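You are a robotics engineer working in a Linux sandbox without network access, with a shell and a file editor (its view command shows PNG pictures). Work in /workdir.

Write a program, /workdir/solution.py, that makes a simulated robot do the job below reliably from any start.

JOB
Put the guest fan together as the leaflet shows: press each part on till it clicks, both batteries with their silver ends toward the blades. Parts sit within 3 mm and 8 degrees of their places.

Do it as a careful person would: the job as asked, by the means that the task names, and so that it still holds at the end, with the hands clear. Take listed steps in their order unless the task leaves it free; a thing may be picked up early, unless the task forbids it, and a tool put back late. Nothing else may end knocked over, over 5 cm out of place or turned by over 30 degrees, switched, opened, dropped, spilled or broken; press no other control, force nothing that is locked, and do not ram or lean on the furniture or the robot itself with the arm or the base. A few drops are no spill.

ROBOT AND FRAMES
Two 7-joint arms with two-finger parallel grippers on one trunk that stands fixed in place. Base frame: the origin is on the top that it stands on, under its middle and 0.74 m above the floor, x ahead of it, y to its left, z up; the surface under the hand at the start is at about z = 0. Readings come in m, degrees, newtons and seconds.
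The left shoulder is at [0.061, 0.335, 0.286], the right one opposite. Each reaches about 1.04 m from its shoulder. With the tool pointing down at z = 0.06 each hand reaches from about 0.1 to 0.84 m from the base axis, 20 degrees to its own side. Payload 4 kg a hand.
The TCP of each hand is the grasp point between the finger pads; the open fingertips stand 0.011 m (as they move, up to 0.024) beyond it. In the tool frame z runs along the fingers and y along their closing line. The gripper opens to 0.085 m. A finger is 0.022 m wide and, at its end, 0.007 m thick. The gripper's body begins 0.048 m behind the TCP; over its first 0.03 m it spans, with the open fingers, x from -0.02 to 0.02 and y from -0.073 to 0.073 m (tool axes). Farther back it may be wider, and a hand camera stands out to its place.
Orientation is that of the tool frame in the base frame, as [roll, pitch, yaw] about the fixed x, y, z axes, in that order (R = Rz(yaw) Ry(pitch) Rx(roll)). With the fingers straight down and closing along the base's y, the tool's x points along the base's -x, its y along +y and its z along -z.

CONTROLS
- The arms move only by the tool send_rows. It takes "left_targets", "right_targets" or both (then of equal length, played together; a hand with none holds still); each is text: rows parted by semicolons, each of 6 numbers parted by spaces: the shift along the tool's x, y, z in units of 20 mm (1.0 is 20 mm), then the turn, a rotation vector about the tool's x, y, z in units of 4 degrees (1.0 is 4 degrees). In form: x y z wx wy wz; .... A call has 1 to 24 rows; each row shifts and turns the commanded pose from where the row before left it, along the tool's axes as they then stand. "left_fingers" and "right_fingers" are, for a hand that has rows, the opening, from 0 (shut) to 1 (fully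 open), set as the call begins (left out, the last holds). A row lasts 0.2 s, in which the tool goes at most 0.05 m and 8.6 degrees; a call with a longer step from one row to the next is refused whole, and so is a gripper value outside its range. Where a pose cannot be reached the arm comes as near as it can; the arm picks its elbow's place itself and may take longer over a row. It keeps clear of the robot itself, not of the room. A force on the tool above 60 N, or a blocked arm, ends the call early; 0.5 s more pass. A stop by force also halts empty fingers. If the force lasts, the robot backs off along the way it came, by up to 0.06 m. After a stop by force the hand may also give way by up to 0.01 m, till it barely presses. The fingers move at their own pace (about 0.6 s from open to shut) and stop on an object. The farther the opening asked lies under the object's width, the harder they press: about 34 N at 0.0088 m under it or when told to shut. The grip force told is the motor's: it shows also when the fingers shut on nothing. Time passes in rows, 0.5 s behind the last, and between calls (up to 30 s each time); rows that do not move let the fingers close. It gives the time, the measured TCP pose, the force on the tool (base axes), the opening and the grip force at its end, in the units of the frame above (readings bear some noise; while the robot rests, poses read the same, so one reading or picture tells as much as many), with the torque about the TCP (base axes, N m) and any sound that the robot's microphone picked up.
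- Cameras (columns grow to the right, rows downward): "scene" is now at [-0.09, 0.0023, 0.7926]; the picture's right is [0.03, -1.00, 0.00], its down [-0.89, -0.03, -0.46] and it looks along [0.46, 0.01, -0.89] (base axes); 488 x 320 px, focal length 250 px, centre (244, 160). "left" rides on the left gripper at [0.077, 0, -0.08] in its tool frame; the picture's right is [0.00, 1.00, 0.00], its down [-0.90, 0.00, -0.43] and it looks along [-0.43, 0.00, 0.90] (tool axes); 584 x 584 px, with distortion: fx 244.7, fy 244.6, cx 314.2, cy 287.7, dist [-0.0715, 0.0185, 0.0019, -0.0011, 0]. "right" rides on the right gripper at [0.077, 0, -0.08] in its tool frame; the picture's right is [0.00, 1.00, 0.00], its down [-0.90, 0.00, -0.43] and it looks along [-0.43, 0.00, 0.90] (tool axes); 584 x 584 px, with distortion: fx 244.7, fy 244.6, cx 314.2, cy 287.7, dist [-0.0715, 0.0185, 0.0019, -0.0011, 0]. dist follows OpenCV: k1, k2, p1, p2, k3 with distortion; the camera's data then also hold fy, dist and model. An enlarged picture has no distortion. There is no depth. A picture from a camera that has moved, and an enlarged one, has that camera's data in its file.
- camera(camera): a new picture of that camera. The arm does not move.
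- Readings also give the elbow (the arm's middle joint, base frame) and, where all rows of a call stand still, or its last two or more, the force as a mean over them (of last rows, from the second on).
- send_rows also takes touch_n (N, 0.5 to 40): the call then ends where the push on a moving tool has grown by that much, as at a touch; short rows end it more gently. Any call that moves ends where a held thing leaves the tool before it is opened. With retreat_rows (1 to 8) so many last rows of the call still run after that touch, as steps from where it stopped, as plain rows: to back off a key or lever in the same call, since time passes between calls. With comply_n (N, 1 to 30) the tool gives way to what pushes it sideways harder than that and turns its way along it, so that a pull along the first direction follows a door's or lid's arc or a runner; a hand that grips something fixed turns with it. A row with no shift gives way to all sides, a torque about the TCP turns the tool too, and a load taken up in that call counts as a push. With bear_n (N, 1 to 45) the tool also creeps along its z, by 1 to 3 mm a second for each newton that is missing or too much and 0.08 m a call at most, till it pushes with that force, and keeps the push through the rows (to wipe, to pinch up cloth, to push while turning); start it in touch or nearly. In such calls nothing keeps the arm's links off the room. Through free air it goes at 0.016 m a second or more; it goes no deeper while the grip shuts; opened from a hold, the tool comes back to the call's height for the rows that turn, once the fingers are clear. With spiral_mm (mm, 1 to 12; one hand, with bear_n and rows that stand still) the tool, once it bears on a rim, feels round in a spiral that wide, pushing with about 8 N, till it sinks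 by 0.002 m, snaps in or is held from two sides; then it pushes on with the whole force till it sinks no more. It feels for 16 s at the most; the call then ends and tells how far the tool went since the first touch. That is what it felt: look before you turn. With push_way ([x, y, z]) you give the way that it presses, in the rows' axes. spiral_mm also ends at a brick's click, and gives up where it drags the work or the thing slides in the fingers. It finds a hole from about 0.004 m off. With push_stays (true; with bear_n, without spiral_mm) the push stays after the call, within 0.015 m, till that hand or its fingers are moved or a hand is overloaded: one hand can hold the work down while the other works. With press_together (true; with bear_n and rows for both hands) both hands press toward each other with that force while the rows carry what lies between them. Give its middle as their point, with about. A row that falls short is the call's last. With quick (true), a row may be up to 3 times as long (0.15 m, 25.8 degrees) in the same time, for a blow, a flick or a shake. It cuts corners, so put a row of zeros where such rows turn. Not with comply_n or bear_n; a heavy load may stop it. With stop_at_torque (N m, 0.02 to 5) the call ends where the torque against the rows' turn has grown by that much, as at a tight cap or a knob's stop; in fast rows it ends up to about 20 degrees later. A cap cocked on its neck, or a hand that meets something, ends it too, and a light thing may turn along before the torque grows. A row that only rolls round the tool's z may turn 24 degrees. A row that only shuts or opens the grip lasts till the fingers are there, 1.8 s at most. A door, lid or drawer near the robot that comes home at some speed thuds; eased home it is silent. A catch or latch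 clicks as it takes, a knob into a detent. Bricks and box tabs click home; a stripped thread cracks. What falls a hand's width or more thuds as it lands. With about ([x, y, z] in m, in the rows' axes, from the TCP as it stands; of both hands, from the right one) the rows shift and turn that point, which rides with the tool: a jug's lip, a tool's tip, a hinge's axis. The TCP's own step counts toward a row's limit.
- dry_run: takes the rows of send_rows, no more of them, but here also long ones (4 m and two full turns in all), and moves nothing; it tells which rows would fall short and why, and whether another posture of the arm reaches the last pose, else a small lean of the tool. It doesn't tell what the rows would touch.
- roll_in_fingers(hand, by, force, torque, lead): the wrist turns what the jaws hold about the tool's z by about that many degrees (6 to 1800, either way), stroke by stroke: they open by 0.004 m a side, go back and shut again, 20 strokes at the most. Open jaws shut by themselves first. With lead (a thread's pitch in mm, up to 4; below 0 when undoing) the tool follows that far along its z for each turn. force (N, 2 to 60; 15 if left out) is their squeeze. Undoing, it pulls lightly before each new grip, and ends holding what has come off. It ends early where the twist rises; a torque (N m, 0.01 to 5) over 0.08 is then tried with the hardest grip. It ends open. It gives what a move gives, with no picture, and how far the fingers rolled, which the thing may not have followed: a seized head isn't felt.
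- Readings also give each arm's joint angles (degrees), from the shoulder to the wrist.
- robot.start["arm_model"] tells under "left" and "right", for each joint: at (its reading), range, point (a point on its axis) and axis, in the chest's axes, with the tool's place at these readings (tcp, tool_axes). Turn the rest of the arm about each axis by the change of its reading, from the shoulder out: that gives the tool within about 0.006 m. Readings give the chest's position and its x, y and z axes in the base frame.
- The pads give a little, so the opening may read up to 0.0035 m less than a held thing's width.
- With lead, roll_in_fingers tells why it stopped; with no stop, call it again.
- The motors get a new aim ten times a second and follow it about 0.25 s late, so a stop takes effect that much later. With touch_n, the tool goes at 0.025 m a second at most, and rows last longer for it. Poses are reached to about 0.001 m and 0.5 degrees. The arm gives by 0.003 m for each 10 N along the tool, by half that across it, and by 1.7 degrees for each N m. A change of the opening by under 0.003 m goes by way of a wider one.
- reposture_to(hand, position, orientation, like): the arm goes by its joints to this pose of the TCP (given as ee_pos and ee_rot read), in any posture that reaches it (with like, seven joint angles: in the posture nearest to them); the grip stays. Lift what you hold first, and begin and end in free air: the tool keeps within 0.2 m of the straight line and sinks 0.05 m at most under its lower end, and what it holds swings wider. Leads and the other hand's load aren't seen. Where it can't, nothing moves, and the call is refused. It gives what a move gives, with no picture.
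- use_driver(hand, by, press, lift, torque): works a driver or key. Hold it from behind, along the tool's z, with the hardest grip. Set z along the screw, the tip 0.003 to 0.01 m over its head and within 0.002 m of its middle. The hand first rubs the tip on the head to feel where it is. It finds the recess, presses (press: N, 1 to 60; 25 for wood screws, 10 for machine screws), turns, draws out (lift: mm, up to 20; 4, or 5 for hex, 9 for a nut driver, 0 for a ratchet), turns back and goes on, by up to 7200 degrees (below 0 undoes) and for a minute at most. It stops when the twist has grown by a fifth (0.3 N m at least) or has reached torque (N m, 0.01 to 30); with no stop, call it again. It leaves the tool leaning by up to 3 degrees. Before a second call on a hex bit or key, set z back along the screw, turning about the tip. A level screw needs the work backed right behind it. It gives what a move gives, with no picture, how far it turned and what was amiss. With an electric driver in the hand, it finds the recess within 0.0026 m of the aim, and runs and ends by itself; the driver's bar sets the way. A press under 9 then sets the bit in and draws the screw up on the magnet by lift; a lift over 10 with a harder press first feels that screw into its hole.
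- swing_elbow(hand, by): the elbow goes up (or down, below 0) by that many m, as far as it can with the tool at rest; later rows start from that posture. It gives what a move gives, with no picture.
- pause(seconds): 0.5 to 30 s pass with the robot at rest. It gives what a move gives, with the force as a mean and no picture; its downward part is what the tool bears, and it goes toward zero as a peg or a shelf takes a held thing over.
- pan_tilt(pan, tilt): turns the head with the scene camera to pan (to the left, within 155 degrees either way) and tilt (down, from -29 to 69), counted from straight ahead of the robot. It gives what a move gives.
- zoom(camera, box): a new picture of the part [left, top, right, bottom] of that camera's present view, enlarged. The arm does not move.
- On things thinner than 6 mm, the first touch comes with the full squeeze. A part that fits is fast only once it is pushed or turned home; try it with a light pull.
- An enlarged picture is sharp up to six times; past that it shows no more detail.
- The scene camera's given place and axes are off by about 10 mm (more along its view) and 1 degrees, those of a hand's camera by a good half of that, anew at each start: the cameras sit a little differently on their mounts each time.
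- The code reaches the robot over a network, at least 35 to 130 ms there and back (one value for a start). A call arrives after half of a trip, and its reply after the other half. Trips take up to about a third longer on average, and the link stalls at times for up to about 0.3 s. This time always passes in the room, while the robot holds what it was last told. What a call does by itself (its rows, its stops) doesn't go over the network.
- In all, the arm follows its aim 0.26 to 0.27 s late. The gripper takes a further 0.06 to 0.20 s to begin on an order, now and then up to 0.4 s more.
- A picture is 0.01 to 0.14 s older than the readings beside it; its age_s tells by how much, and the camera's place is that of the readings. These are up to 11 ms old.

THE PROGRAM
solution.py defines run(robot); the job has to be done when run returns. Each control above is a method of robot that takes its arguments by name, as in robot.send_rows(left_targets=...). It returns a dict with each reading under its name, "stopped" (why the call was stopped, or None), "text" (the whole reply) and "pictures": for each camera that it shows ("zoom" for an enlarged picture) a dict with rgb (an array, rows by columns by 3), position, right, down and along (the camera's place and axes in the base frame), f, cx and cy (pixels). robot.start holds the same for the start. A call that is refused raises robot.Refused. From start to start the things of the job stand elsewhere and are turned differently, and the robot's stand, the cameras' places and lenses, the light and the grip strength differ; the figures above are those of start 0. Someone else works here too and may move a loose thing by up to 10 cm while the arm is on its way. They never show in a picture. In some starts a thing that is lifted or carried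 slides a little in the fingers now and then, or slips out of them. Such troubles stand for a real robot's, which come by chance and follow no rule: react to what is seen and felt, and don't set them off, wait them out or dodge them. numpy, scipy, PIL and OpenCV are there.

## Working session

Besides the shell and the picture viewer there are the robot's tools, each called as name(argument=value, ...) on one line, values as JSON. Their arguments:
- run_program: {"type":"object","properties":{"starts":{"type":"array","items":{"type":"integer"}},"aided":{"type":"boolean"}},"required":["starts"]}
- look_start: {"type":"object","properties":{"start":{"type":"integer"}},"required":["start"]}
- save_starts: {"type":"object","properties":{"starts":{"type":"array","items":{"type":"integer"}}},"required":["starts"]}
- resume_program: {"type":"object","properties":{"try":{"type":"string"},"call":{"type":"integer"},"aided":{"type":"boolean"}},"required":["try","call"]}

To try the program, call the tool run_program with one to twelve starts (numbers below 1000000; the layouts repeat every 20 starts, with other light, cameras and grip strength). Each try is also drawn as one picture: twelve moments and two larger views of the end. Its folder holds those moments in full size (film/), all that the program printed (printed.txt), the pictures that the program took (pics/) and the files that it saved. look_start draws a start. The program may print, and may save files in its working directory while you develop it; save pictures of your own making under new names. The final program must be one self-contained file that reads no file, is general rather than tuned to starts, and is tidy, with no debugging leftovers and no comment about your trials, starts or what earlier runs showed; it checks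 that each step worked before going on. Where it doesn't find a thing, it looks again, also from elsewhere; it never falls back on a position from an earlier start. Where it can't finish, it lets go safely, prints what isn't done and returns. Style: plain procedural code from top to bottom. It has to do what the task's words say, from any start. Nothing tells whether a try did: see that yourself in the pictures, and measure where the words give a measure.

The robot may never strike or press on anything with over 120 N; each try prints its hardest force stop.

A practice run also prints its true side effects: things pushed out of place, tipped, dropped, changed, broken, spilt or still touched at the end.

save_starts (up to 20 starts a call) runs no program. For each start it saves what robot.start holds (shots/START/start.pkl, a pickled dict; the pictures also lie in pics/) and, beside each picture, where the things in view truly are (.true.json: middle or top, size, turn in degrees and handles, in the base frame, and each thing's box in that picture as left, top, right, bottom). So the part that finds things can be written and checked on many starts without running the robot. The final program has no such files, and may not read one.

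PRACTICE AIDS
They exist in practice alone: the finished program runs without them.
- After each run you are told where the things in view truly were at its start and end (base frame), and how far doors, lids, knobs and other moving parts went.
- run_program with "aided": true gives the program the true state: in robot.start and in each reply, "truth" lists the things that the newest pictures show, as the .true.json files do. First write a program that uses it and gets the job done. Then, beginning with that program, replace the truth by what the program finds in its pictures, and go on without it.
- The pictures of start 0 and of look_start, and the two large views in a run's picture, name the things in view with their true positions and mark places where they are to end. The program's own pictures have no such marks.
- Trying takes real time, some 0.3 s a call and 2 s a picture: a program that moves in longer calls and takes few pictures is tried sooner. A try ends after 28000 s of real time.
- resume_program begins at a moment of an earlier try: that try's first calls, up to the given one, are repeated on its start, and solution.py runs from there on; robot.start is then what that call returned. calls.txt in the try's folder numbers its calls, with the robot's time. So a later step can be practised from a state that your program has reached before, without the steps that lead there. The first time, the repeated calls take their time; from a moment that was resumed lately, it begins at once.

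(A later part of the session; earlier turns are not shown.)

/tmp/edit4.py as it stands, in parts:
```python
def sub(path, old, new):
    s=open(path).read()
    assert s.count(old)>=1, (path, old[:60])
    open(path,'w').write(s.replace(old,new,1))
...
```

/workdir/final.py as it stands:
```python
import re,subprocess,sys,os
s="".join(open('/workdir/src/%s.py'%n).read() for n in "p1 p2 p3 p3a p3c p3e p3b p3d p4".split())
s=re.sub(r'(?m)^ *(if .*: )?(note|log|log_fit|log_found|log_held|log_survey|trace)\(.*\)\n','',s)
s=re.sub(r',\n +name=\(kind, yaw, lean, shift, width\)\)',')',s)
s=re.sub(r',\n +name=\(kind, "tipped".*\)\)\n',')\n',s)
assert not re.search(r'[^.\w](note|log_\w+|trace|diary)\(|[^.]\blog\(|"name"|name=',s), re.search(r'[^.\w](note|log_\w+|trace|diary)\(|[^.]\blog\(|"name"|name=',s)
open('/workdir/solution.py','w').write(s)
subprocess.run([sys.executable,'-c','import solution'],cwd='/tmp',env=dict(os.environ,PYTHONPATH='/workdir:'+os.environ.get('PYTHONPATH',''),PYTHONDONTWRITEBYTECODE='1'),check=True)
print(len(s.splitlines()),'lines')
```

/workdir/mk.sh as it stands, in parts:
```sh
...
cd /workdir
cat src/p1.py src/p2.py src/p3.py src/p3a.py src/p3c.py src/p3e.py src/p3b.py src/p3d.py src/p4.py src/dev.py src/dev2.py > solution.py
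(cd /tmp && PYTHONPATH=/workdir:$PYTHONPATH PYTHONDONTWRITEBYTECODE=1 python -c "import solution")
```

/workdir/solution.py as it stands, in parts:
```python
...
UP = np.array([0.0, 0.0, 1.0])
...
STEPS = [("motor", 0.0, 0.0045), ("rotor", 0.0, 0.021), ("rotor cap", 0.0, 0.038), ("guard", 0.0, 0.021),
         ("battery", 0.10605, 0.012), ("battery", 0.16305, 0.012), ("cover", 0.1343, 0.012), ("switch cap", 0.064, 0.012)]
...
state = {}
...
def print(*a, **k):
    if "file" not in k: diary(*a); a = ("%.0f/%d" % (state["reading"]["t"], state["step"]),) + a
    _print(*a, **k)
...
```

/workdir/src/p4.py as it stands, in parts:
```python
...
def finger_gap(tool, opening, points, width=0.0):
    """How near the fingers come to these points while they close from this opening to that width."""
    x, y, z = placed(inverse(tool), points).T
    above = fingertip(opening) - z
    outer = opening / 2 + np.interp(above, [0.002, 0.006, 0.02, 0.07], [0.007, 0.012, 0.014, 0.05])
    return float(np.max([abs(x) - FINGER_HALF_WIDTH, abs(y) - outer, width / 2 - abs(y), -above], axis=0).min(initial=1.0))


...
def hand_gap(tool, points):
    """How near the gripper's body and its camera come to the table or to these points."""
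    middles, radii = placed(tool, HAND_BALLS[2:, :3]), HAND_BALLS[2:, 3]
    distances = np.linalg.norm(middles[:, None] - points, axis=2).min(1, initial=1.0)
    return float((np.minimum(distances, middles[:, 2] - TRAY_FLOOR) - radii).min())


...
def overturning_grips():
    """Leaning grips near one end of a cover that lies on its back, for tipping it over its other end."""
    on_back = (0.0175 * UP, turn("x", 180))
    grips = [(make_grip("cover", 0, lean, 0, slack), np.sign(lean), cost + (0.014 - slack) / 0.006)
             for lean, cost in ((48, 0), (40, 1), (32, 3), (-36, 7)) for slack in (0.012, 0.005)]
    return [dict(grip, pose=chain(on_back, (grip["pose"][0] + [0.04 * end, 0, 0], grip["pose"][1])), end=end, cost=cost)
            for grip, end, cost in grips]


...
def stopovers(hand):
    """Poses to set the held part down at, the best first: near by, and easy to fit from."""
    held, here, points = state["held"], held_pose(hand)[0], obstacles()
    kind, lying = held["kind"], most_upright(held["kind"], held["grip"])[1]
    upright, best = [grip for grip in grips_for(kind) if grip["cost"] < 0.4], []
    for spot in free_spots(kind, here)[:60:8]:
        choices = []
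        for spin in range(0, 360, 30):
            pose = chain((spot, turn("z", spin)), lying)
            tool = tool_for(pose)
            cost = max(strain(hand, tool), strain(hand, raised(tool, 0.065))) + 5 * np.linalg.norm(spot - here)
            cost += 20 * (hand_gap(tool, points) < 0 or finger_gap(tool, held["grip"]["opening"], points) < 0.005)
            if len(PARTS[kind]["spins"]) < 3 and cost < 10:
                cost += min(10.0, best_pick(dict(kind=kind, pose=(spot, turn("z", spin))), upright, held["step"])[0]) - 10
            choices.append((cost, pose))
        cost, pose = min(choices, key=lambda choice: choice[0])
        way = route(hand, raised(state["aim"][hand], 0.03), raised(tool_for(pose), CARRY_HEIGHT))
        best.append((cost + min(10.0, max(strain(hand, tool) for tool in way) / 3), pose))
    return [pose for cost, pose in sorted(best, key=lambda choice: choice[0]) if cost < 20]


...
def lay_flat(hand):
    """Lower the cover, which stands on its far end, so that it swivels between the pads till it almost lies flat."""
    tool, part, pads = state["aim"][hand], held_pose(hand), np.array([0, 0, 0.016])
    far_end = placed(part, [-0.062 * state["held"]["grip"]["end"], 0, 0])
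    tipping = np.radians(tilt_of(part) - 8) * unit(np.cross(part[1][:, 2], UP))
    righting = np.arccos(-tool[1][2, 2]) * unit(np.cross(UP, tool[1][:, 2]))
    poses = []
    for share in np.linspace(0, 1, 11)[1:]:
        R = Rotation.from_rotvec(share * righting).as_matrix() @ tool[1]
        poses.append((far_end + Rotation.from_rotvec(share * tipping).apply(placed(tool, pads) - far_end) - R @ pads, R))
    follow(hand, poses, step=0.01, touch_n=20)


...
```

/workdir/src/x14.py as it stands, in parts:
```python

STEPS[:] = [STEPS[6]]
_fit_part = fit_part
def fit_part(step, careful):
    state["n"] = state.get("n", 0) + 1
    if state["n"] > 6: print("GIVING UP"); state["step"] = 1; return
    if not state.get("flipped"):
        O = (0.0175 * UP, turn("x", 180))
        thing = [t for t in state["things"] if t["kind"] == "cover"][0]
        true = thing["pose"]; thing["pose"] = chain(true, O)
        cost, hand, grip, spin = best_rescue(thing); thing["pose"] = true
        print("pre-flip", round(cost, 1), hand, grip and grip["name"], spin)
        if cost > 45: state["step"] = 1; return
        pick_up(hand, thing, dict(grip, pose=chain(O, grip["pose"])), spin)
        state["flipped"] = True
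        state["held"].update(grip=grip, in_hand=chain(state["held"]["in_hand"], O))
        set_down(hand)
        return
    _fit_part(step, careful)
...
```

View /workdir/runs/042_start161/film.png

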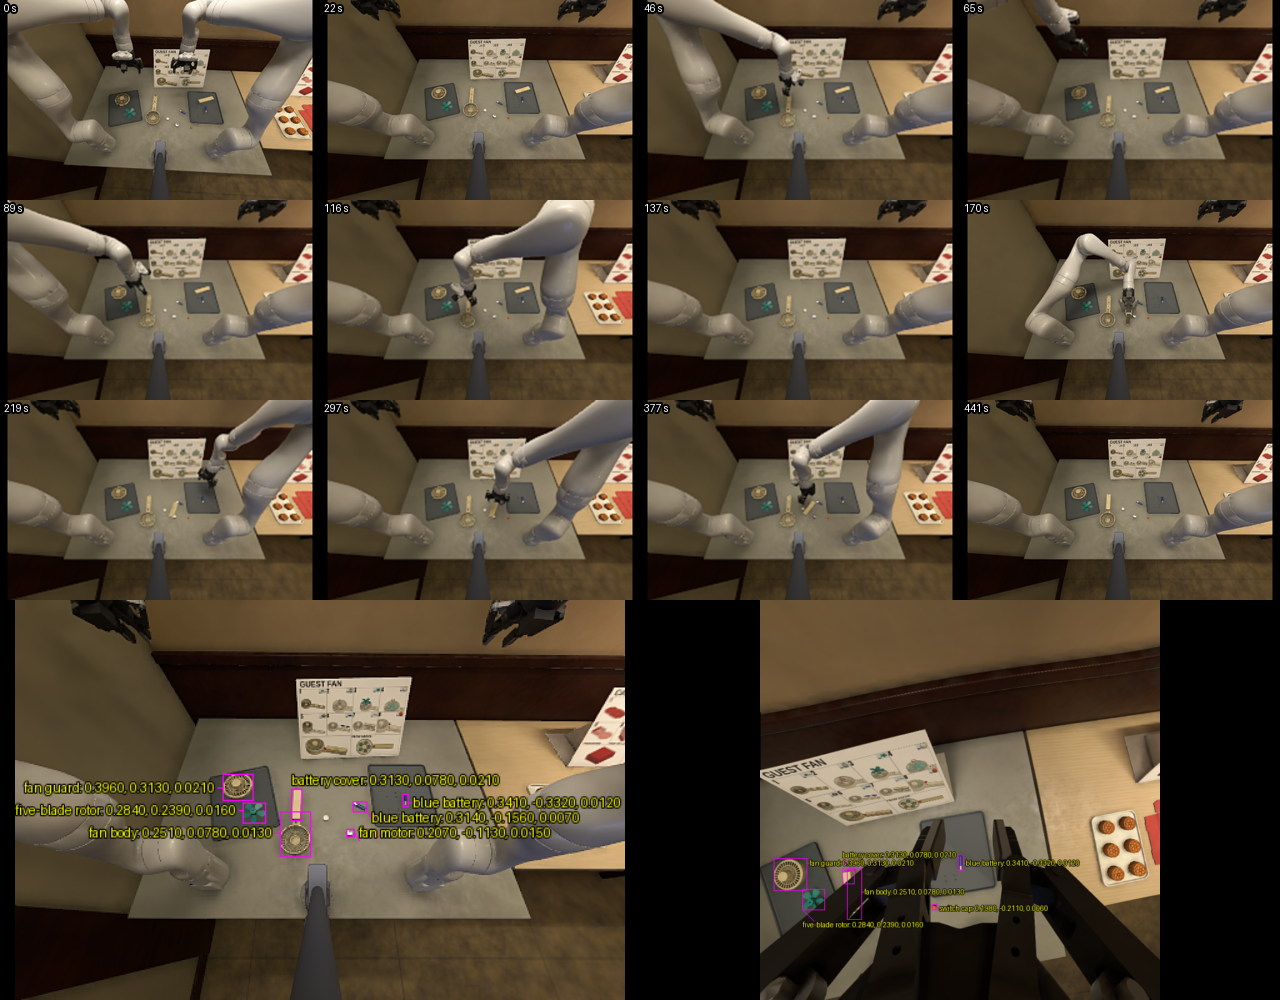

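```bash
cd /workdir && python - <<'E'
exec(open('/tmp/edit4.py').read())
sub('src/p4.py','((48, 0), (40, 1), (32, 3), (-36, 7))','((48, 0), (40, 1), (-36, 6))')
sub('src/p4.py','''    for share in np.linspace(0, 1, 11)[1:]:
        R = Rotation.from_rotvec(share * righting).as_matrix() @ tool[1]''','''    for share in np.linspace(0, 1, 13)[1:]:
        R = Rotation.from_rotvec(np.interp(share, [0.3, 1], [0, 1]) * righting).as_matrix() @ tool[1]''')
sub('src/p4.py','''            cost += 20 * (hand_gap(tool, points) < 0 or finger_gap(tool, held["grip"]["opening"], points) < 0.005)
''','''            cost += np.interp(hand_gap(tool, points), [0, 0.02], [20, 0]) * (hand_gap(tool, points) < 0 or "end" in held["grip"])
            cost += 20 * (finger_gap(tool, held["grip"]["opening"], points) < 0.005)
''')
sub('src/p4.py','''            cost += np.interp(hand_gap(tool, points), [0, 0.02], [20, 0]) * (hand_gap(tool, points) < 0 or "end" in held["grip"])
            cost += 20 * (finger_gap(tool, held["grip"]["opening"], points) < 0.005)
''','''            cost += 20 * (hand_gap(tool, points) < 0.02 * ("end" in held["grip"]) or finger_gap(tool, held["grip"]["opening"], points) < 0.005)
''')
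s=open('src/x14.py').read()
s=s.replace('STEPS[:] = [STEPS[6]]','ALL = list(STEPS)\nSTEPS[:] = [ALL[6]] + ALL[:6] + ALL[7:]')
s=s.replace('print("GIVING UP"); state["step"] = 1; return','print("GIVING UP"); state["step"] = 9; return')
s=s.replace('    state["n"] =','    if step: state["step"] = 9; return\n    state["n"] =').replace('state["step"] = 1; return','state["step"] = 9; return')
open('src/x14.py','w').write(s)
E
./mk.sh && cat src/x14.py >> solution.py; grep -n "def missing" -A6 src/p3a.py; grep -n "STEPS" src/p3a.py
```

```text
177:def missing(kind):
178-    """How many parts of this kind are neither fitted nor found."""
179-    return [step[0] for step in STEPS[state["step"]:]].count(kind) - [thing["kind"] for thing in state["things"]].count(kind)
180-
181-
182-def bare_table(picture, masks):
183-    """The mask of what is neither the robot nor the fan nor a part that has been found."""
179:    return [step[0] for step in STEPS[state["step"]:]].count(kind) - [thing["kind"] for thing in state["things"]].count(kind)
217:            taken += [seat_of(step) for step in range(state["step"]) if STEPS[step][0] == kind]
```

run_program(starts=[161,166,168,170,153,155], aided=true)

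```text
start 161: the program ran to its end; ended at 364 s after 260 calls; force stops 0; side effects: none; picture: runs/043_start161/film.png
truly, at the start (base frame, m): fan body middle [0.326, 0.059, 0.013], turned -2.0 degrees; fan motor middle [0.209, -0.11, 0.015], turned -151.0 degrees; five-blade rotor middle [0.284, 0.239, 0.016], turned 116.0 degrees; rotor cap middle [0.254, -0.045, 0.006], turned 21.0 degrees; fan guard middle [0.396, 0.313, 0.021], turned -75.0 degrees; blue battery middle [0.314, -0.156, 0.007], turned -122.0 degrees; blue battery middle [0.341, -0.332, 0.012], turned -8.0 degrees; battery cover middle [0.427, -0.345, 0.014], turned 109.0 degrees; switch cap middle [0.198, -0.211, 0.006], turned 142.0 degrees; guest fan leaflet middle [0.645, -0.131, 0.133], turned -87.0 degrees; fan head tray middle [0.336, 0.286, 0.006], turned -75.0 degrees; fan handle tray middle [0.371, -0.325, 0.006], turned -90.0 degrees
truly, at the end (base frame, m): fan body middle [0.323, 0.059, 0.013], turned -2.0 degrees; fan motor middle [0.209, -0.11, 0.015], turned -151.0 degrees; five-blade rotor middle [0.284, 0.239, 0.016], turned 116.0 degrees; rotor cap middle [0.254, -0.045, 0.006], turned 21.0 degrees; fan guard middle [0.396, 0.313, 0.021], turned -75.0 degrees; blue battery middle [0.314, -0.156, 0.007], turned -122.0 degrees; blue battery middle [0.341, -0.332, 0.012], turned -8.0 degrees; battery cover middle [0.385, 0.058, 0.021], turned -2.0 degrees; switch cap middle [0.198, -0.211, 0.006], turned 142.0 degrees
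89/0 pre-flip 6.3 right ('cover', 0, -36, 0, 0.029) 0
98/0 Trying again: the cover is no longer where it was
124/0 pre-flip 4.6 right ('cover', 0, 40, 0, 0.029) 0
162/0 lay right [ 0.431 -0.121  0.118] [ 0.45 -0.78 -0.43] [-0.1, -0.8, 0.0] [47.2, 59.5, -25.8, 93.3, 62.6, 97.7, 15.4]
167/0 laid [ 0.399 -0.061  0.042] [ 0.01 -0.01 -1.  ] [0.3, -0.1, 4.0] 0.0289 None
211/0 Trying again: stopped in row 5 (right hand): the held thing left the tool; the commanded pose is now the measured one
292/0 lay right [ 0.4   -0.085  0.114] [ 0.01 -0.83 -0.56] [0.2, 0.2, 0.3] [47.7, 62.3, -17.3, 69.5, 38.3, 104.3, 17.2]
297/0 laid [ 0.4   -0.015  0.034] [ 0.   -0.02 -1.  ] [-0.2, 1.1, 6.8] 0.0284 None
364/9 The fan is put together.

start 166: the program ran to its end; ended at 315 s after 210 calls; force stops 0; side effects: none; picture: runs/043_start166/film.png
truly, at the start (base frame, m): fan body middle [0.377, -0.026, 0.013], turned 89.0 degrees; fan motor middle [0.185, -0.027, 0.015], turned 124.0 degrees; five-blade rotor middle [0.274, 0.251, 0.016], turned 145.0 degrees; rotor cap middle [0.513, 0.005, 0.006], turned -174.0 degrees; fan guard middle [0.422, 0.287, 0.021], turned -89.0 degrees; blue battery middle [0.486, -0.081, 0.007], turned -46.0 degrees; blue battery middle [0.297, -0.073, 0.007], turned -90.0 degrees; battery cover middle [0.455, -0.289, 0.014], turned -85.0 degrees; switch cap middle [0.202, -0.24, 0.006], turned -44.0 degrees; guest fan leaflet middle [0.648, -0.096, 0.133], turned -90.0 degrees; fan head tray middle [0.357, 0.275, 0.006], turned -89.0 degrees; fan handle tray middle [0.376, -0.333, 0.006], turned -91.0 degrees
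truly, at the end (base frame, m): fan body middle [0.377, -0.027, 0.013], turned 90.0 degrees; fan motor middle [0.185, -0.027, 0.015], turned 124.0 degrees; five-blade rotor middle [0.274, 0.251, 0.016], turned 145.0 degrees; rotor cap middle [0.513, 0.005, 0.006], turned -174.0 degrees; fan guard middle [0.422, 0.287, 0.021], turned -89.0 degrees; blue battery middle [0.486, -0.081, 0.007], turned -46.0 degrees; blue battery middle [0.297, -0.073, 0.007], turned -90.0 degrees; battery cover middle [0.377, 0.035, 0.021], turned 89.0 degrees
87/0 pre-flip 4.5 right ('cover', 0, 40, 0, 0.029) 0
118/0 lay right [ 0.368 -0.341  0.115] [-0.45 -0.78 -0.44] [-0.6, -0.4, 1.8] [25.8, 55.5, -1.9, 94.6, 30.1, 90.2, 14.5]
123/0 laid [ 0.402 -0.284  0.036] [ 0.  0. -1.] [-0.3, 0.2, -0.4] 0.0286 None
137/0 Trying again: there is no way to grip the cover
244/0 lay left [ 0.16  -0.141  0.114] [-0.86  0.01 -0.51] [0.4, -0.1, 0.0] [61.4, 62.5, 18.4, 72.0, -53.7, 100.8, -27.9]
249/0 laid [ 0.226 -0.141  0.031] [-0.01 -0.   -1.  ] [0.1, 0.3, 2.2] 0.0287 None
315/9 The fan is put together.

start 168: the program ran to its end; ended at 474 s after 311 calls; force stops 0; side effects: none; picture: runs/043_start168/film.png
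truly, at the start (base frame, m): fan body middle [0.347, -0.019, 0.013], turned -84.0 degrees; fan motor middle [0.45, -0.014, 0.015], turned -168.0 degrees; five-blade rotor middle [0.244, 0.331, 0.016], turned -23.0 degrees; rotor cap middle [0.165, -0.136, 0.006], turned -135.0 degrees; fan guard middle [0.377, 0.287, 0.021], turned -179.0 degrees; blue battery middle [0.329, -0.252, 0.012], turned 179.0 degrees; blue battery middle [0.24, -0.12, 0.007], turned -122.0 degrees; battery cover middle [0.456, -0.339, 0.014], turned 105.0 degrees; switch cap middle [0.407, -0.345, 0.011], turned 125.0 degrees; guest fan leaflet middle [0.644, 0.022, 0.133], turned -85.0 degrees; fan handle tray middle [0.34, -0.33, 0.006], turned -77.0 degrees; fan head tray middle [0.33, 0.289, 0.006], turned -95.0 degrees
truly, at the end (base frame, m): fan body middle [0.347, -0.019, 0.013], turned -84.0 degrees; fan motor middle [0.45, -0.014, 0.015], turned -168.0 degrees; five-blade rotor middle [0.244, 0.331, 0.016], turned -23.0 degrees; rotor cap middle [0.165, -0.136, 0.006], turned -135.0 degrees; fan guard middle [0.377, 0.287, 0.021], turned -179.0 degrees; blue battery middle [0.329, -0.252, 0.012], turned 179.0 degrees; blue battery middle [0.24, -0.12, 0.007], turned -122.0 degrees; battery cover middle [0.148, -0.061, 0.009], turned -173.0 degrees; switch cap middle [0.407, -0.345, 0.011], turned 125.0 degrees
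96/0 pre-flip 13.5 right ('cover', 0, -36, 0, 0.029) 180
133/0 lay right [0.201 0.028 0.11 ] [ 0.8  -0.47 -0.36] [-0.2, 0.4, 1.1] [100.7, 59.8, -1.8, 91.2, 44.5, 90.1, -159.7]
138/0 laid [0.144 0.062 0.035] [ 0.01 -0.01 -1.  ] [0.6, 0.1, 2.5] 0.0288 None
180/0 Trying again: stopped in row 1 (right hand): the held thing left the tool; the commanded pose is now the measured one
280/0 lay right [0.157 0.04  0.113] [-0.89 -0.01 -0.45] [-0.9, -0.3, 0.1] [57.9, 58.5, 22.1, 90.1, -49.2, 99.0, -12.2]
286/0 laid [0.224 0.041 0.035] [-0.01  0.   -1.  ] [0.2, 0.2, 3.4] 0.0287 None
325/0 Trying again: stopped in row 8 (right hand): the held thing left the tool; the commanded pose is now the measured one
374/0 Trying again: the cover is no longer where it was
439/0 Trying again: stopped in row 1 (left hand): the held thing left the tool; the commanded pose is now the measured one
466/0 GIVING UP
474/9 The fan is put together.

start 170: the program ran to its end; ended at 277 s after 180 calls; force stops 0; side effects: none; picture: runs/043_start170/film.png
truly, at the start (base frame, m): fan body middle [0.293, 0.057, 0.013], turned -165.0 degrees; fan motor middle [0.476, 0.21, 0.015], turned -89.0 degrees; five-blade rotor middle [0.291, 0.393, 0.016], turned 117.0 degrees; rotor cap middle [0.328, 0.228, 0.006], turned -154.0 degrees; fan guard middle [0.424, 0.405, 0.021], turned -86.0 degrees; blue battery middle [0.247, -0.078, 0.007], turned -6.0 degrees; blue battery middle [0.47, -0.141, 0.012], turned -2.0 degrees; battery cover middle [0.424, -0.257, 0.014], turned 0.0 degrees; switch cap middle [0.386, -0.332, 0.011], turned 157.0 degrees; fan handle tray middle [0.371, -0.225, 0.006], turned -90.0 degrees; guest fan leaflet middle [0.668, 0.07, 0.133], turned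 -89.0 degrees; fan head tray middle [0.36, 0.39, 0.006], turned -86.0 degrees
truly, at the end (base frame, m): fan body middle [0.293, 0.058, 0.013], turned -165.0 degrees; fan motor middle [0.476, 0.21, 0.015], turned -89.0 degrees; five-blade rotor middle [0.291, 0.393, 0.016], turned 117.0 degrees; rotor cap middle [0.328, 0.228, 0.006], turned -154.0 degrees; fan guard middle [0.424, 0.405, 0.021], turned -86.0 degrees; blue battery middle [0.247, -0.078, 0.007], turned -6.0 degrees; blue battery middle [0.47, -0.141, 0.012], turned -2.0 degrees; battery cover middle [0.233, 0.042, 0.021], turned 15.0 degrees; switch cap middle [0.386, -0.332, 0.011], turned 157.0 degrees
92/0 pre-flip 6.3 right ('cover', 0, -36, 0, 0.029) 180
124/0 lay right [0.136 0.201 0.11 ] [-0.93  0.01 -0.38] [-0.8, 0.8, 0.9] [41.1, 76.3, -37.1, 57.8, -21.7, 87.3, 123.9]
130/0 laid [0.203 0.2   0.034] [-0.    0.01 -1.  ] [-0.5, 0.4, 1.2] 0.0287 None
204/0 lay right [0.136 0.16  0.113] [-0.83  0.01 -0.55] [-0.5, 0.6, -0.3] [56.5, 59.3, 1.9, 74.0, -44.9, 88.4, -36.0]
209/0 laid [0.204 0.16  0.034] [-0.01  0.   -1.  ] [-0.3, 0.4, 2.2] 0.0286 None
277/9 The fan is put together.

start 153: the program ran to its end; ended at 304 s after 190 calls; force stops 0; side effects: none; picture: runs/043_start153/film.png
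truly, at the start (base frame, m): fan body middle [0.29, -0.011, 0.013], turned -82.0 degrees; fan motor middle [0.186, 0.108, 0.015], turned 176.0 degrees; five-blade rotor middle [0.216, 0.373, 0.016], turned 42.0 degrees; rotor cap middle [0.1, 0.176, 0.006], turned -159.0 degrees; fan guard middle [0.356, 0.343, 0.021], turned 12.0 degrees; blue battery middle [0.413, -0.091, 0.007], turned -24.0 degrees; blue battery middle [0.194, -0.291, 0.012], turned 100.0 degrees; battery cover middle [0.34, -0.338, 0.014], turned 88.0 degrees; switch cap middle [0.192, -0.057, 0.006], turned 179.0 degrees; guest fan leaflet middle [0.606, 0.077, 0.133], turned -94.0 degrees; fan head tray middle [0.302, 0.314, 0.006], turned -90.0 degrees; fan handle tray middle [0.31, -0.31, 0.006], turned -84.0 degrees
truly, at the end (base frame, m): fan body middle [0.289, -0.01, 0.013], turned -83.0 degrees; fan motor middle [0.186, 0.108, 0.015], turned 176.0 degrees; five-blade rotor middle [0.216, 0.373, 0.016], turned 42.0 degrees; rotor cap middle [0.1, 0.176, 0.006], turned -159.0 degrees; fan guard middle [0.356, 0.343, 0.021], turned 12.0 degrees; blue battery middle [0.413, -0.091, 0.007], turned -24.0 degrees; blue battery middle [0.194, -0.291, 0.012], turned 100.0 degrees; battery cover middle [0.297, -0.072, 0.021], turned 97.0 degrees; switch cap middle [0.192, -0.057, 0.006], turned 179.0 degrees
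82/0 pre-flip 5.7 left ('cover', 0, 40, 0, 0.029) 0
131/0 lay left [ 0.328 -0.32   0.116] [-0.45 -0.78 -0.43] [-0.6, -0.6, 1.2] [25.3, 69.5, -40.2, 76.1, -46.2, 38.0, -60.7]
136/0 laid [ 0.362 -0.262  0.04 ] [-0.   -0.02 -1.  ] [0.1, 0.0, 4.0] 0.0289 None
219/0 lay left [ 0.327 -0.321  0.12 ] [-0.41 -0.72 -0.56] [0.4, -0.2, 1.0] [61.5, 59.9, 27.6, 76.8, -91.4, 71.9, -54.3]
225/0 laid [ 0.363 -0.262  0.039] [-0.   -0.02 -1.  ] [0.0, -0.1, 2.9] 0.0289 None
304/9 The fan is put together.

start 155: the program ran to its end; ended at 269 s after 176 calls; force stops 0; side effects: none; picture: runs/043_start155/film.png
truly, at the start (base frame, m): fan body middle [0.251, 0.058, 0.013], turned -80.0 degrees; fan motor middle [0.282, 0.266, 0.02], turned 172.0 degrees; five-blade rotor middle [0.249, 0.373, 0.016], turned -89.0 degrees; rotor cap middle [0.276, 0.309, 0.011], turned 86.0 degrees; fan guard middle [0.392, 0.293, 0.021], turned 26.0 degrees; blue battery middle [0.25, -0.238, 0.012], turned -8.0 degrees; blue battery middle [0.137, -0.191, 0.007], turned 77.0 degrees; battery cover middle [0.395, -0.237, 0.014], turned 136.0 degrees; switch cap middle [0.167, -0.32, 0.006], turned -83.0 degrees; fan head tray middle [0.318, 0.337, 0.006], turned -89.0 degrees; guest fan leaflet middle [0.615, 0.046, 0.133], turned -91.0 degrees; fan handle tray middle [0.321, -0.225, 0.006], turned -90.0 degrees
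truly, at the end (base frame, m): fan body middle [0.25, 0.058, 0.013], turned -81.0 degrees; fan motor middle [0.282, 0.266, 0.02], turned 172.0 degrees; five-blade rotor middle [0.249, 0.373, 0.016], turned -89.0 degrees; rotor cap middle [0.276, 0.309, 0.011], turned 86.0 degrees; fan guard middle [0.392, 0.293, 0.021], turned 26.0 degrees; blue battery middle [0.25, -0.238, 0.012], turned -8.0 degrees; blue battery middle [0.137, -0.191, 0.007], turned 77.0 degrees; battery cover middle [0.26, -0.003, 0.021], turned -80.0 degrees; switch cap middle [0.167, -0.32, 0.006], turned -83.0 degrees
97/0 pre-flip 7.6 right ('cover', 0, -36, 0, 0.029) 0
130/0 lay right [0.42  0.049 0.109] [ 0.8  -0.47 -0.37] [-1.1, -0.1, 1.3] [100.9, 67.7, 41.4, 87.5, 31.3, 59.2, -127.1]
135/0 laid [0.361 0.082 0.034] [ 0.01 -0.   -1.  ] [0.3, 0.8, 2.6] 0.0288 None
194/0 lay right [0.412 0.039 0.115] [ 0.41 -0.72 -0.56] [0.3, 0.5, 0.7] [63.7, 64.7, -12.4, 61.5, 48.5, 100.2, 34.6]
200/0 laid [0.378 0.099 0.032] [ 0.   -0.01 -1.  ] [0.4, -0.2, 1.2] 0.0289 None
269/9 The fan is put together.
```

```bash
cd /workdir && for s in 168 166 161; do echo == $s; sed -n '/pre-flip/,$p' runs/043_start$s/diary.txt | grep -v "found\|survey\|fit body\|swing\| lay \| laid " | cut -c1-130 | head -48; done
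```

```text
== 168
96 0 pre-flip 13.5 right ('cover', 0, -36, 0, 0.029) 180
102 0 fit cover [0.8] [ 456.7 -338.5    5.3] yaw105.1 tilt0.0 T[-0.7 -0.5 -0.3] yaw-0 tilt0
105 0 fit cover [0.77 0.69] [ 456.6 -338.4    5.4] yaw105.1 tilt0.0 T[-0.6 -0.6 -0.4] yaw-0 tilt0
110 0 held cover 0.73 [-0.6  0.  -0.6 -0.2] T[-0.2 -1.1 -0.1] yaw-0 tilt0 w28.8
154 0 fit fallen cover [0.78] [176.5  43.6  18. ] yaw149.9 tilt179.1 
154 0 plan cover 5.9 right (0, 40, 0, 0.029) 180 stopover
172 0 fit cover [0.9] [176.8  43.1  17.8] yaw149.9 tilt179.1 T[ -0.8  -0.1 -17.8] yaw0 tilt180
177 0 held cover 0.91 [-0.3  0.3  0.4 -0.5] T[-11.7  -0.8  14.3] yaw-0 tilt180 w28.7
180 0 Trying again: stopped in row 1 (right hand): the held thing left the tool; the commanded pose is now the measured one
220 0 fit fallen cover [0.87] [176.6  43.   17.5] yaw150.0 tilt179.9 
220 0 plan cover 5.9 right (0, 40, 0, 0.029) 180 stopover
253 0 fit cover [0.79] [176.4  42.8  17.6] yaw150.0 tilt179.9 T[ -0.4   0.2 -17.6] yaw-0 tilt180
262 0 held cover 0.91 [-0.2  0.1  0.1 -0.5] T[-11.9  -0.4  14.1] yaw-0 tilt180 w28.7
299 0 fit fallen cover [0.84] [175.1  41.   -0. ] yaw0.1 tilt0.7 
312 0 fit cover [0.73] [175.6  41.    0. ] yaw0.2 tilt0.0 T[-1.6  0.  -0. ] yaw180 tilt0
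315 0 fit cover [0.73 0.64] [175.   40.9  -0.1] yaw0.3 tilt0.0 T[-1.   0.1  0.1] yaw180 tilt0
320 0 held cover 0.73 [-2.9  0.2 -0.5  0.7] T[-2.6  0.6 -0.1] yaw180 tilt0 w28.8
325 0 Trying again: stopped in row 8 (right hand): the held thing left the tool; the commanded pose is now the measured one
362 0 fit fallen cover [0.79] [183.1  18.5   0.2] yaw11.0 tilt0.3 
372 0 fit cover [0.84] [182.5  18.7   0.1] yaw10.9 tilt0.0 T[-0.5  0.3 -0.1] yaw-180 tilt0
374 0 fit cover [0.84 0.06] [182.5  18.7   0.1] yaw10.9 tilt0.0 T[-33.5 -79.7  -0.1] yaw177 tilt0
374 0 Trying again: the cover is no longer where it was
414 0 fit fallen cover [0.79] [150.7 -61.2   0.4] yaw7.6 tilt0.3 
424 0 fit cover [0.85] [150.4 -61.   -0. ] yaw7.6 tilt0.0 T[-1.4  0.   0. ] yaw-180 tilt0
426 0 fit cover [0.84 0.73] [150.3 -61.    0.1] yaw7.6 tilt0.0 T[-1.3 -0.  -0.1] yaw-180 tilt0
436 0 held cover 0.66 [-1.  -0.1 -0.1  0.3] T[-2.9 -0.  -0.1] yaw-179 tilt0 w29.3
439 0 Trying again: stopped in row 1 (left hand): the held thing left the tool; the commanded pose is now the measured one
466 0 GIVING UP
474 9 The fan is put together.
== 166
87 0 pre-flip 4.5 right ('cover', 0, 40, 0, 0.029) 0
91 0 fit cover [0.83] [ 455.3 -289.3    5.2] yaw95.3 tilt0.0 T[-0.3  0.3 -0.2] yaw180 tilt0
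93 0 fit cover [0.83 0.87] [ 455.3 -289.3    5.4] yaw95.3 tilt0.0 T[-0.3  0.3 -0.4] yaw180 tilt0
101 0 held cover 0.86 [-0.3 -0.3 -0.1 -0.4] T[-1.3 -0.  -0.2] yaw180 tilt0 w28.6
137 0 fit fallen cover [0.59] [ 386.7 -318.7   17.3] yaw61.3 tilt179.6 
137 0 plan cover inf None None None stopover
137 0 Trying again: there is no way to grip the cover
181 0 fit fallen cover [0.58] [ 389.5 -319.8   23.3] yaw61.3 tilt175.4 
181 0 plan cover 2.0 left (0, 48, 0, 0.029) 0 stopover
217 0 fit cover [0.61] [ 389.8 -320.2   23.3] yaw61.3 tilt175.4 T[ -3.8   3.2 -18.3] yaw180 tilt168
226 0 held cover 0.83 [ 3.2 -0.2 -1.2  4. ] T[-12.2   0.4  13.2] yaw180 tilt176 w29.3
264 0 fit fallen cover [0.8] [ 171.2 -141.    -0.9] yaw-0.3 tilt0.5 
273 0 fit cover [0.82] [ 170.9 -141.3    0.1] yaw-0.2 tilt0.0 T[ 0.1  0.3 -0.1] yaw-180 tilt0
275 0 fit cover [0.81 0.7 ] [ 170.7 -141.2    0.3] yaw-0.2 tilt0.0 T[ 0.3  0.2 -0.3] yaw-180 tilt0
281 0 held cover 0.73 [ 0.4 -0.6 -0.2  0. ] T[ 0.8 -0.9  0.5] yaw-180 tilt0 w29.0
287 0 held cover 0.79 [ 0.5 -0.6 -0.1 -0.2] T[ 0.8 -1.   0.3] yaw-180 tilt0 w29.0
287 0 skim 32 [135.  85.  64.]
292 0 held cover 0.76 [ 0.7 -0.7 -0.2  0.1] T[ 0.  -0.9  1.3] yaw180 tilt0 w29.0
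301 0 pressed True left 0.6:0,1,0* 0.6:1,-0,2* 0.6:1,1,5* 0.5:1,2,10*
315 9 The fan is put together.
== 161
89 0 pre-flip 6.3 right ('cover', 0, -36, 0, 0.029) 0
96 0 fit cover [0.83] [ 426.4 -344.8    5.4] yaw108.8 tilt0.0 T[ 0.6 -0.2 -0.4] yaw0 tilt0
98 0 fit cover [0.83 0.02] [ 426.4 -344.8    5.4] yaw108.8 tilt0.0 T[42.6 42.8 -0.4] yaw-7 tilt0
98 0 Trying again: the cover is no longer where it was
124 0 pre-flip 4.6 right ('cover', 0, 40, 0, 0.029) 0
134 0 fit cover [0.75] [ 468.8 -301.1    5.2] yaw102.3 tilt0.0 T[ 0.2 -0.9 -0.2] yaw-0 tilt0
136 0 fit cover [0.68 0.64] [ 468.6 -301.1    5.1] yaw102.4 tilt0.0 T[ 0.4 -0.9 -0.1] yaw-0 tilt0
143 0 held cover 0.84 [1.3 0.2 0.4 0.3] T[ 0.7 -0.7  0.6] yaw0 tilt0 w28.9
184 0 fit fallen cover [0.77] [419.8 -97.8  18.3] yaw119.7 tilt179.1 
184 0 plan cover 3.6 right (0, 48, 0, 0.029) 0 stopover
202 0 fit cover [0.75] [419.8 -98.1  18.1] yaw119.7 tilt179.1 T[  0.2   0.1 -18.1] yaw0 tilt180
207 0 held cover 0.84 [-0.1  0.4  0.4 -0.1] T[-13.2  -0.1  12.1] yaw-0 tilt180 w29.3
211 0 Trying again: stopped in row 5 (right hand): the held thing left the tool; the commanded pose is now the measured one
249 0 fit fallen cover [0.76] [395.2 -56.3  17.5] yaw127.1 tilt179.6 
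249 0 plan cover 3.5 right (0, 48, 0, 0.029) 0 stopover
269 0 fit cover [0.73] [395.4 -56.6  17.4] yaw127.1 tilt179.6 T[  0.6   0.6 -17.4] yaw-0 tilt180
274 0 held cover 0.85 [0.4 0.  0.2 0.1] T[-12.3  -0.4  12.2] yaw-0 tilt180 w29.3
313 0 fit fallen cover [0.81] [400.1 -70.3   0.5] yaw90.2 tilt1.0 
323 0 fit cover [0.83] [399.8 -70.    0.1] yaw90.2 tilt0.0 T[ 0.2 -0.  -0.1] yaw-0 tilt0
325 0 fit cover [0.83 0.76] [399.8 -69.9   0.4] yaw90.2 tilt0.0 T[ 0.2 -0.1 -0.4] yaw-0 tilt0
330 0 held cover 0.74 [ 0.1  0.3 -0.2  0.3] T[0.4 0.7 0.5] yaw0 tilt0 w28.9
336 0 held cover 0.50 [ 0.8  0.3  0.8 -2.8] T[1.3 0.4 4.1] yaw0 tilt0 w28.9
336 0 skim 33 [ 93. -73.  64.]
341 0 held cover 0.52 [2.6 0.  0.6 1.3] T[ 0.4 -0.2  7.6] yaw-0 tilt3 w28.9
351 0 pressed True right 4.5:1,-0,2* 4.2:0,0,3* 4.0:-2,-0,4* 3.8:-2,-1,7*
364 9 The fan is put together.
```

```bash
cd /workdir && python final.py && python -m pyflakes solution.py 2>&1 | head; awk 'length>150' solution.py | wc -l; grep -n "print(\|open(\|pickle\|truth" solution.py; python - <<'E'
import ast,re
s=open('/workdir/solution.py').read()
t=ast.parse(s)
names=[n.name for n in t.body if isinstance(n,ast.FunctionDef)]+[x.id for n in t.body if isinstance(n,ast.Assign) for tg in n.targets for x in ast.walk(tg) if isinstance(x,ast.Name)]
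print([n for n in names if len(re.findall(r'\b'+n+r'\b',s))<2], [n for n in set(names) if names.count(n)>1])
E
cp solution.py final_v1.py
```

```text
1944 lines
python3.13: No module named pyflakes
7
1932:            print("Trying again:", trouble)
1942:            print("While taking the hands away:", trouble)
1944:    print("Not fitted: " + ", ".join(left_over) if left_over else "The fan is put together.")
['run', 'TRAY_RIM'] []
```

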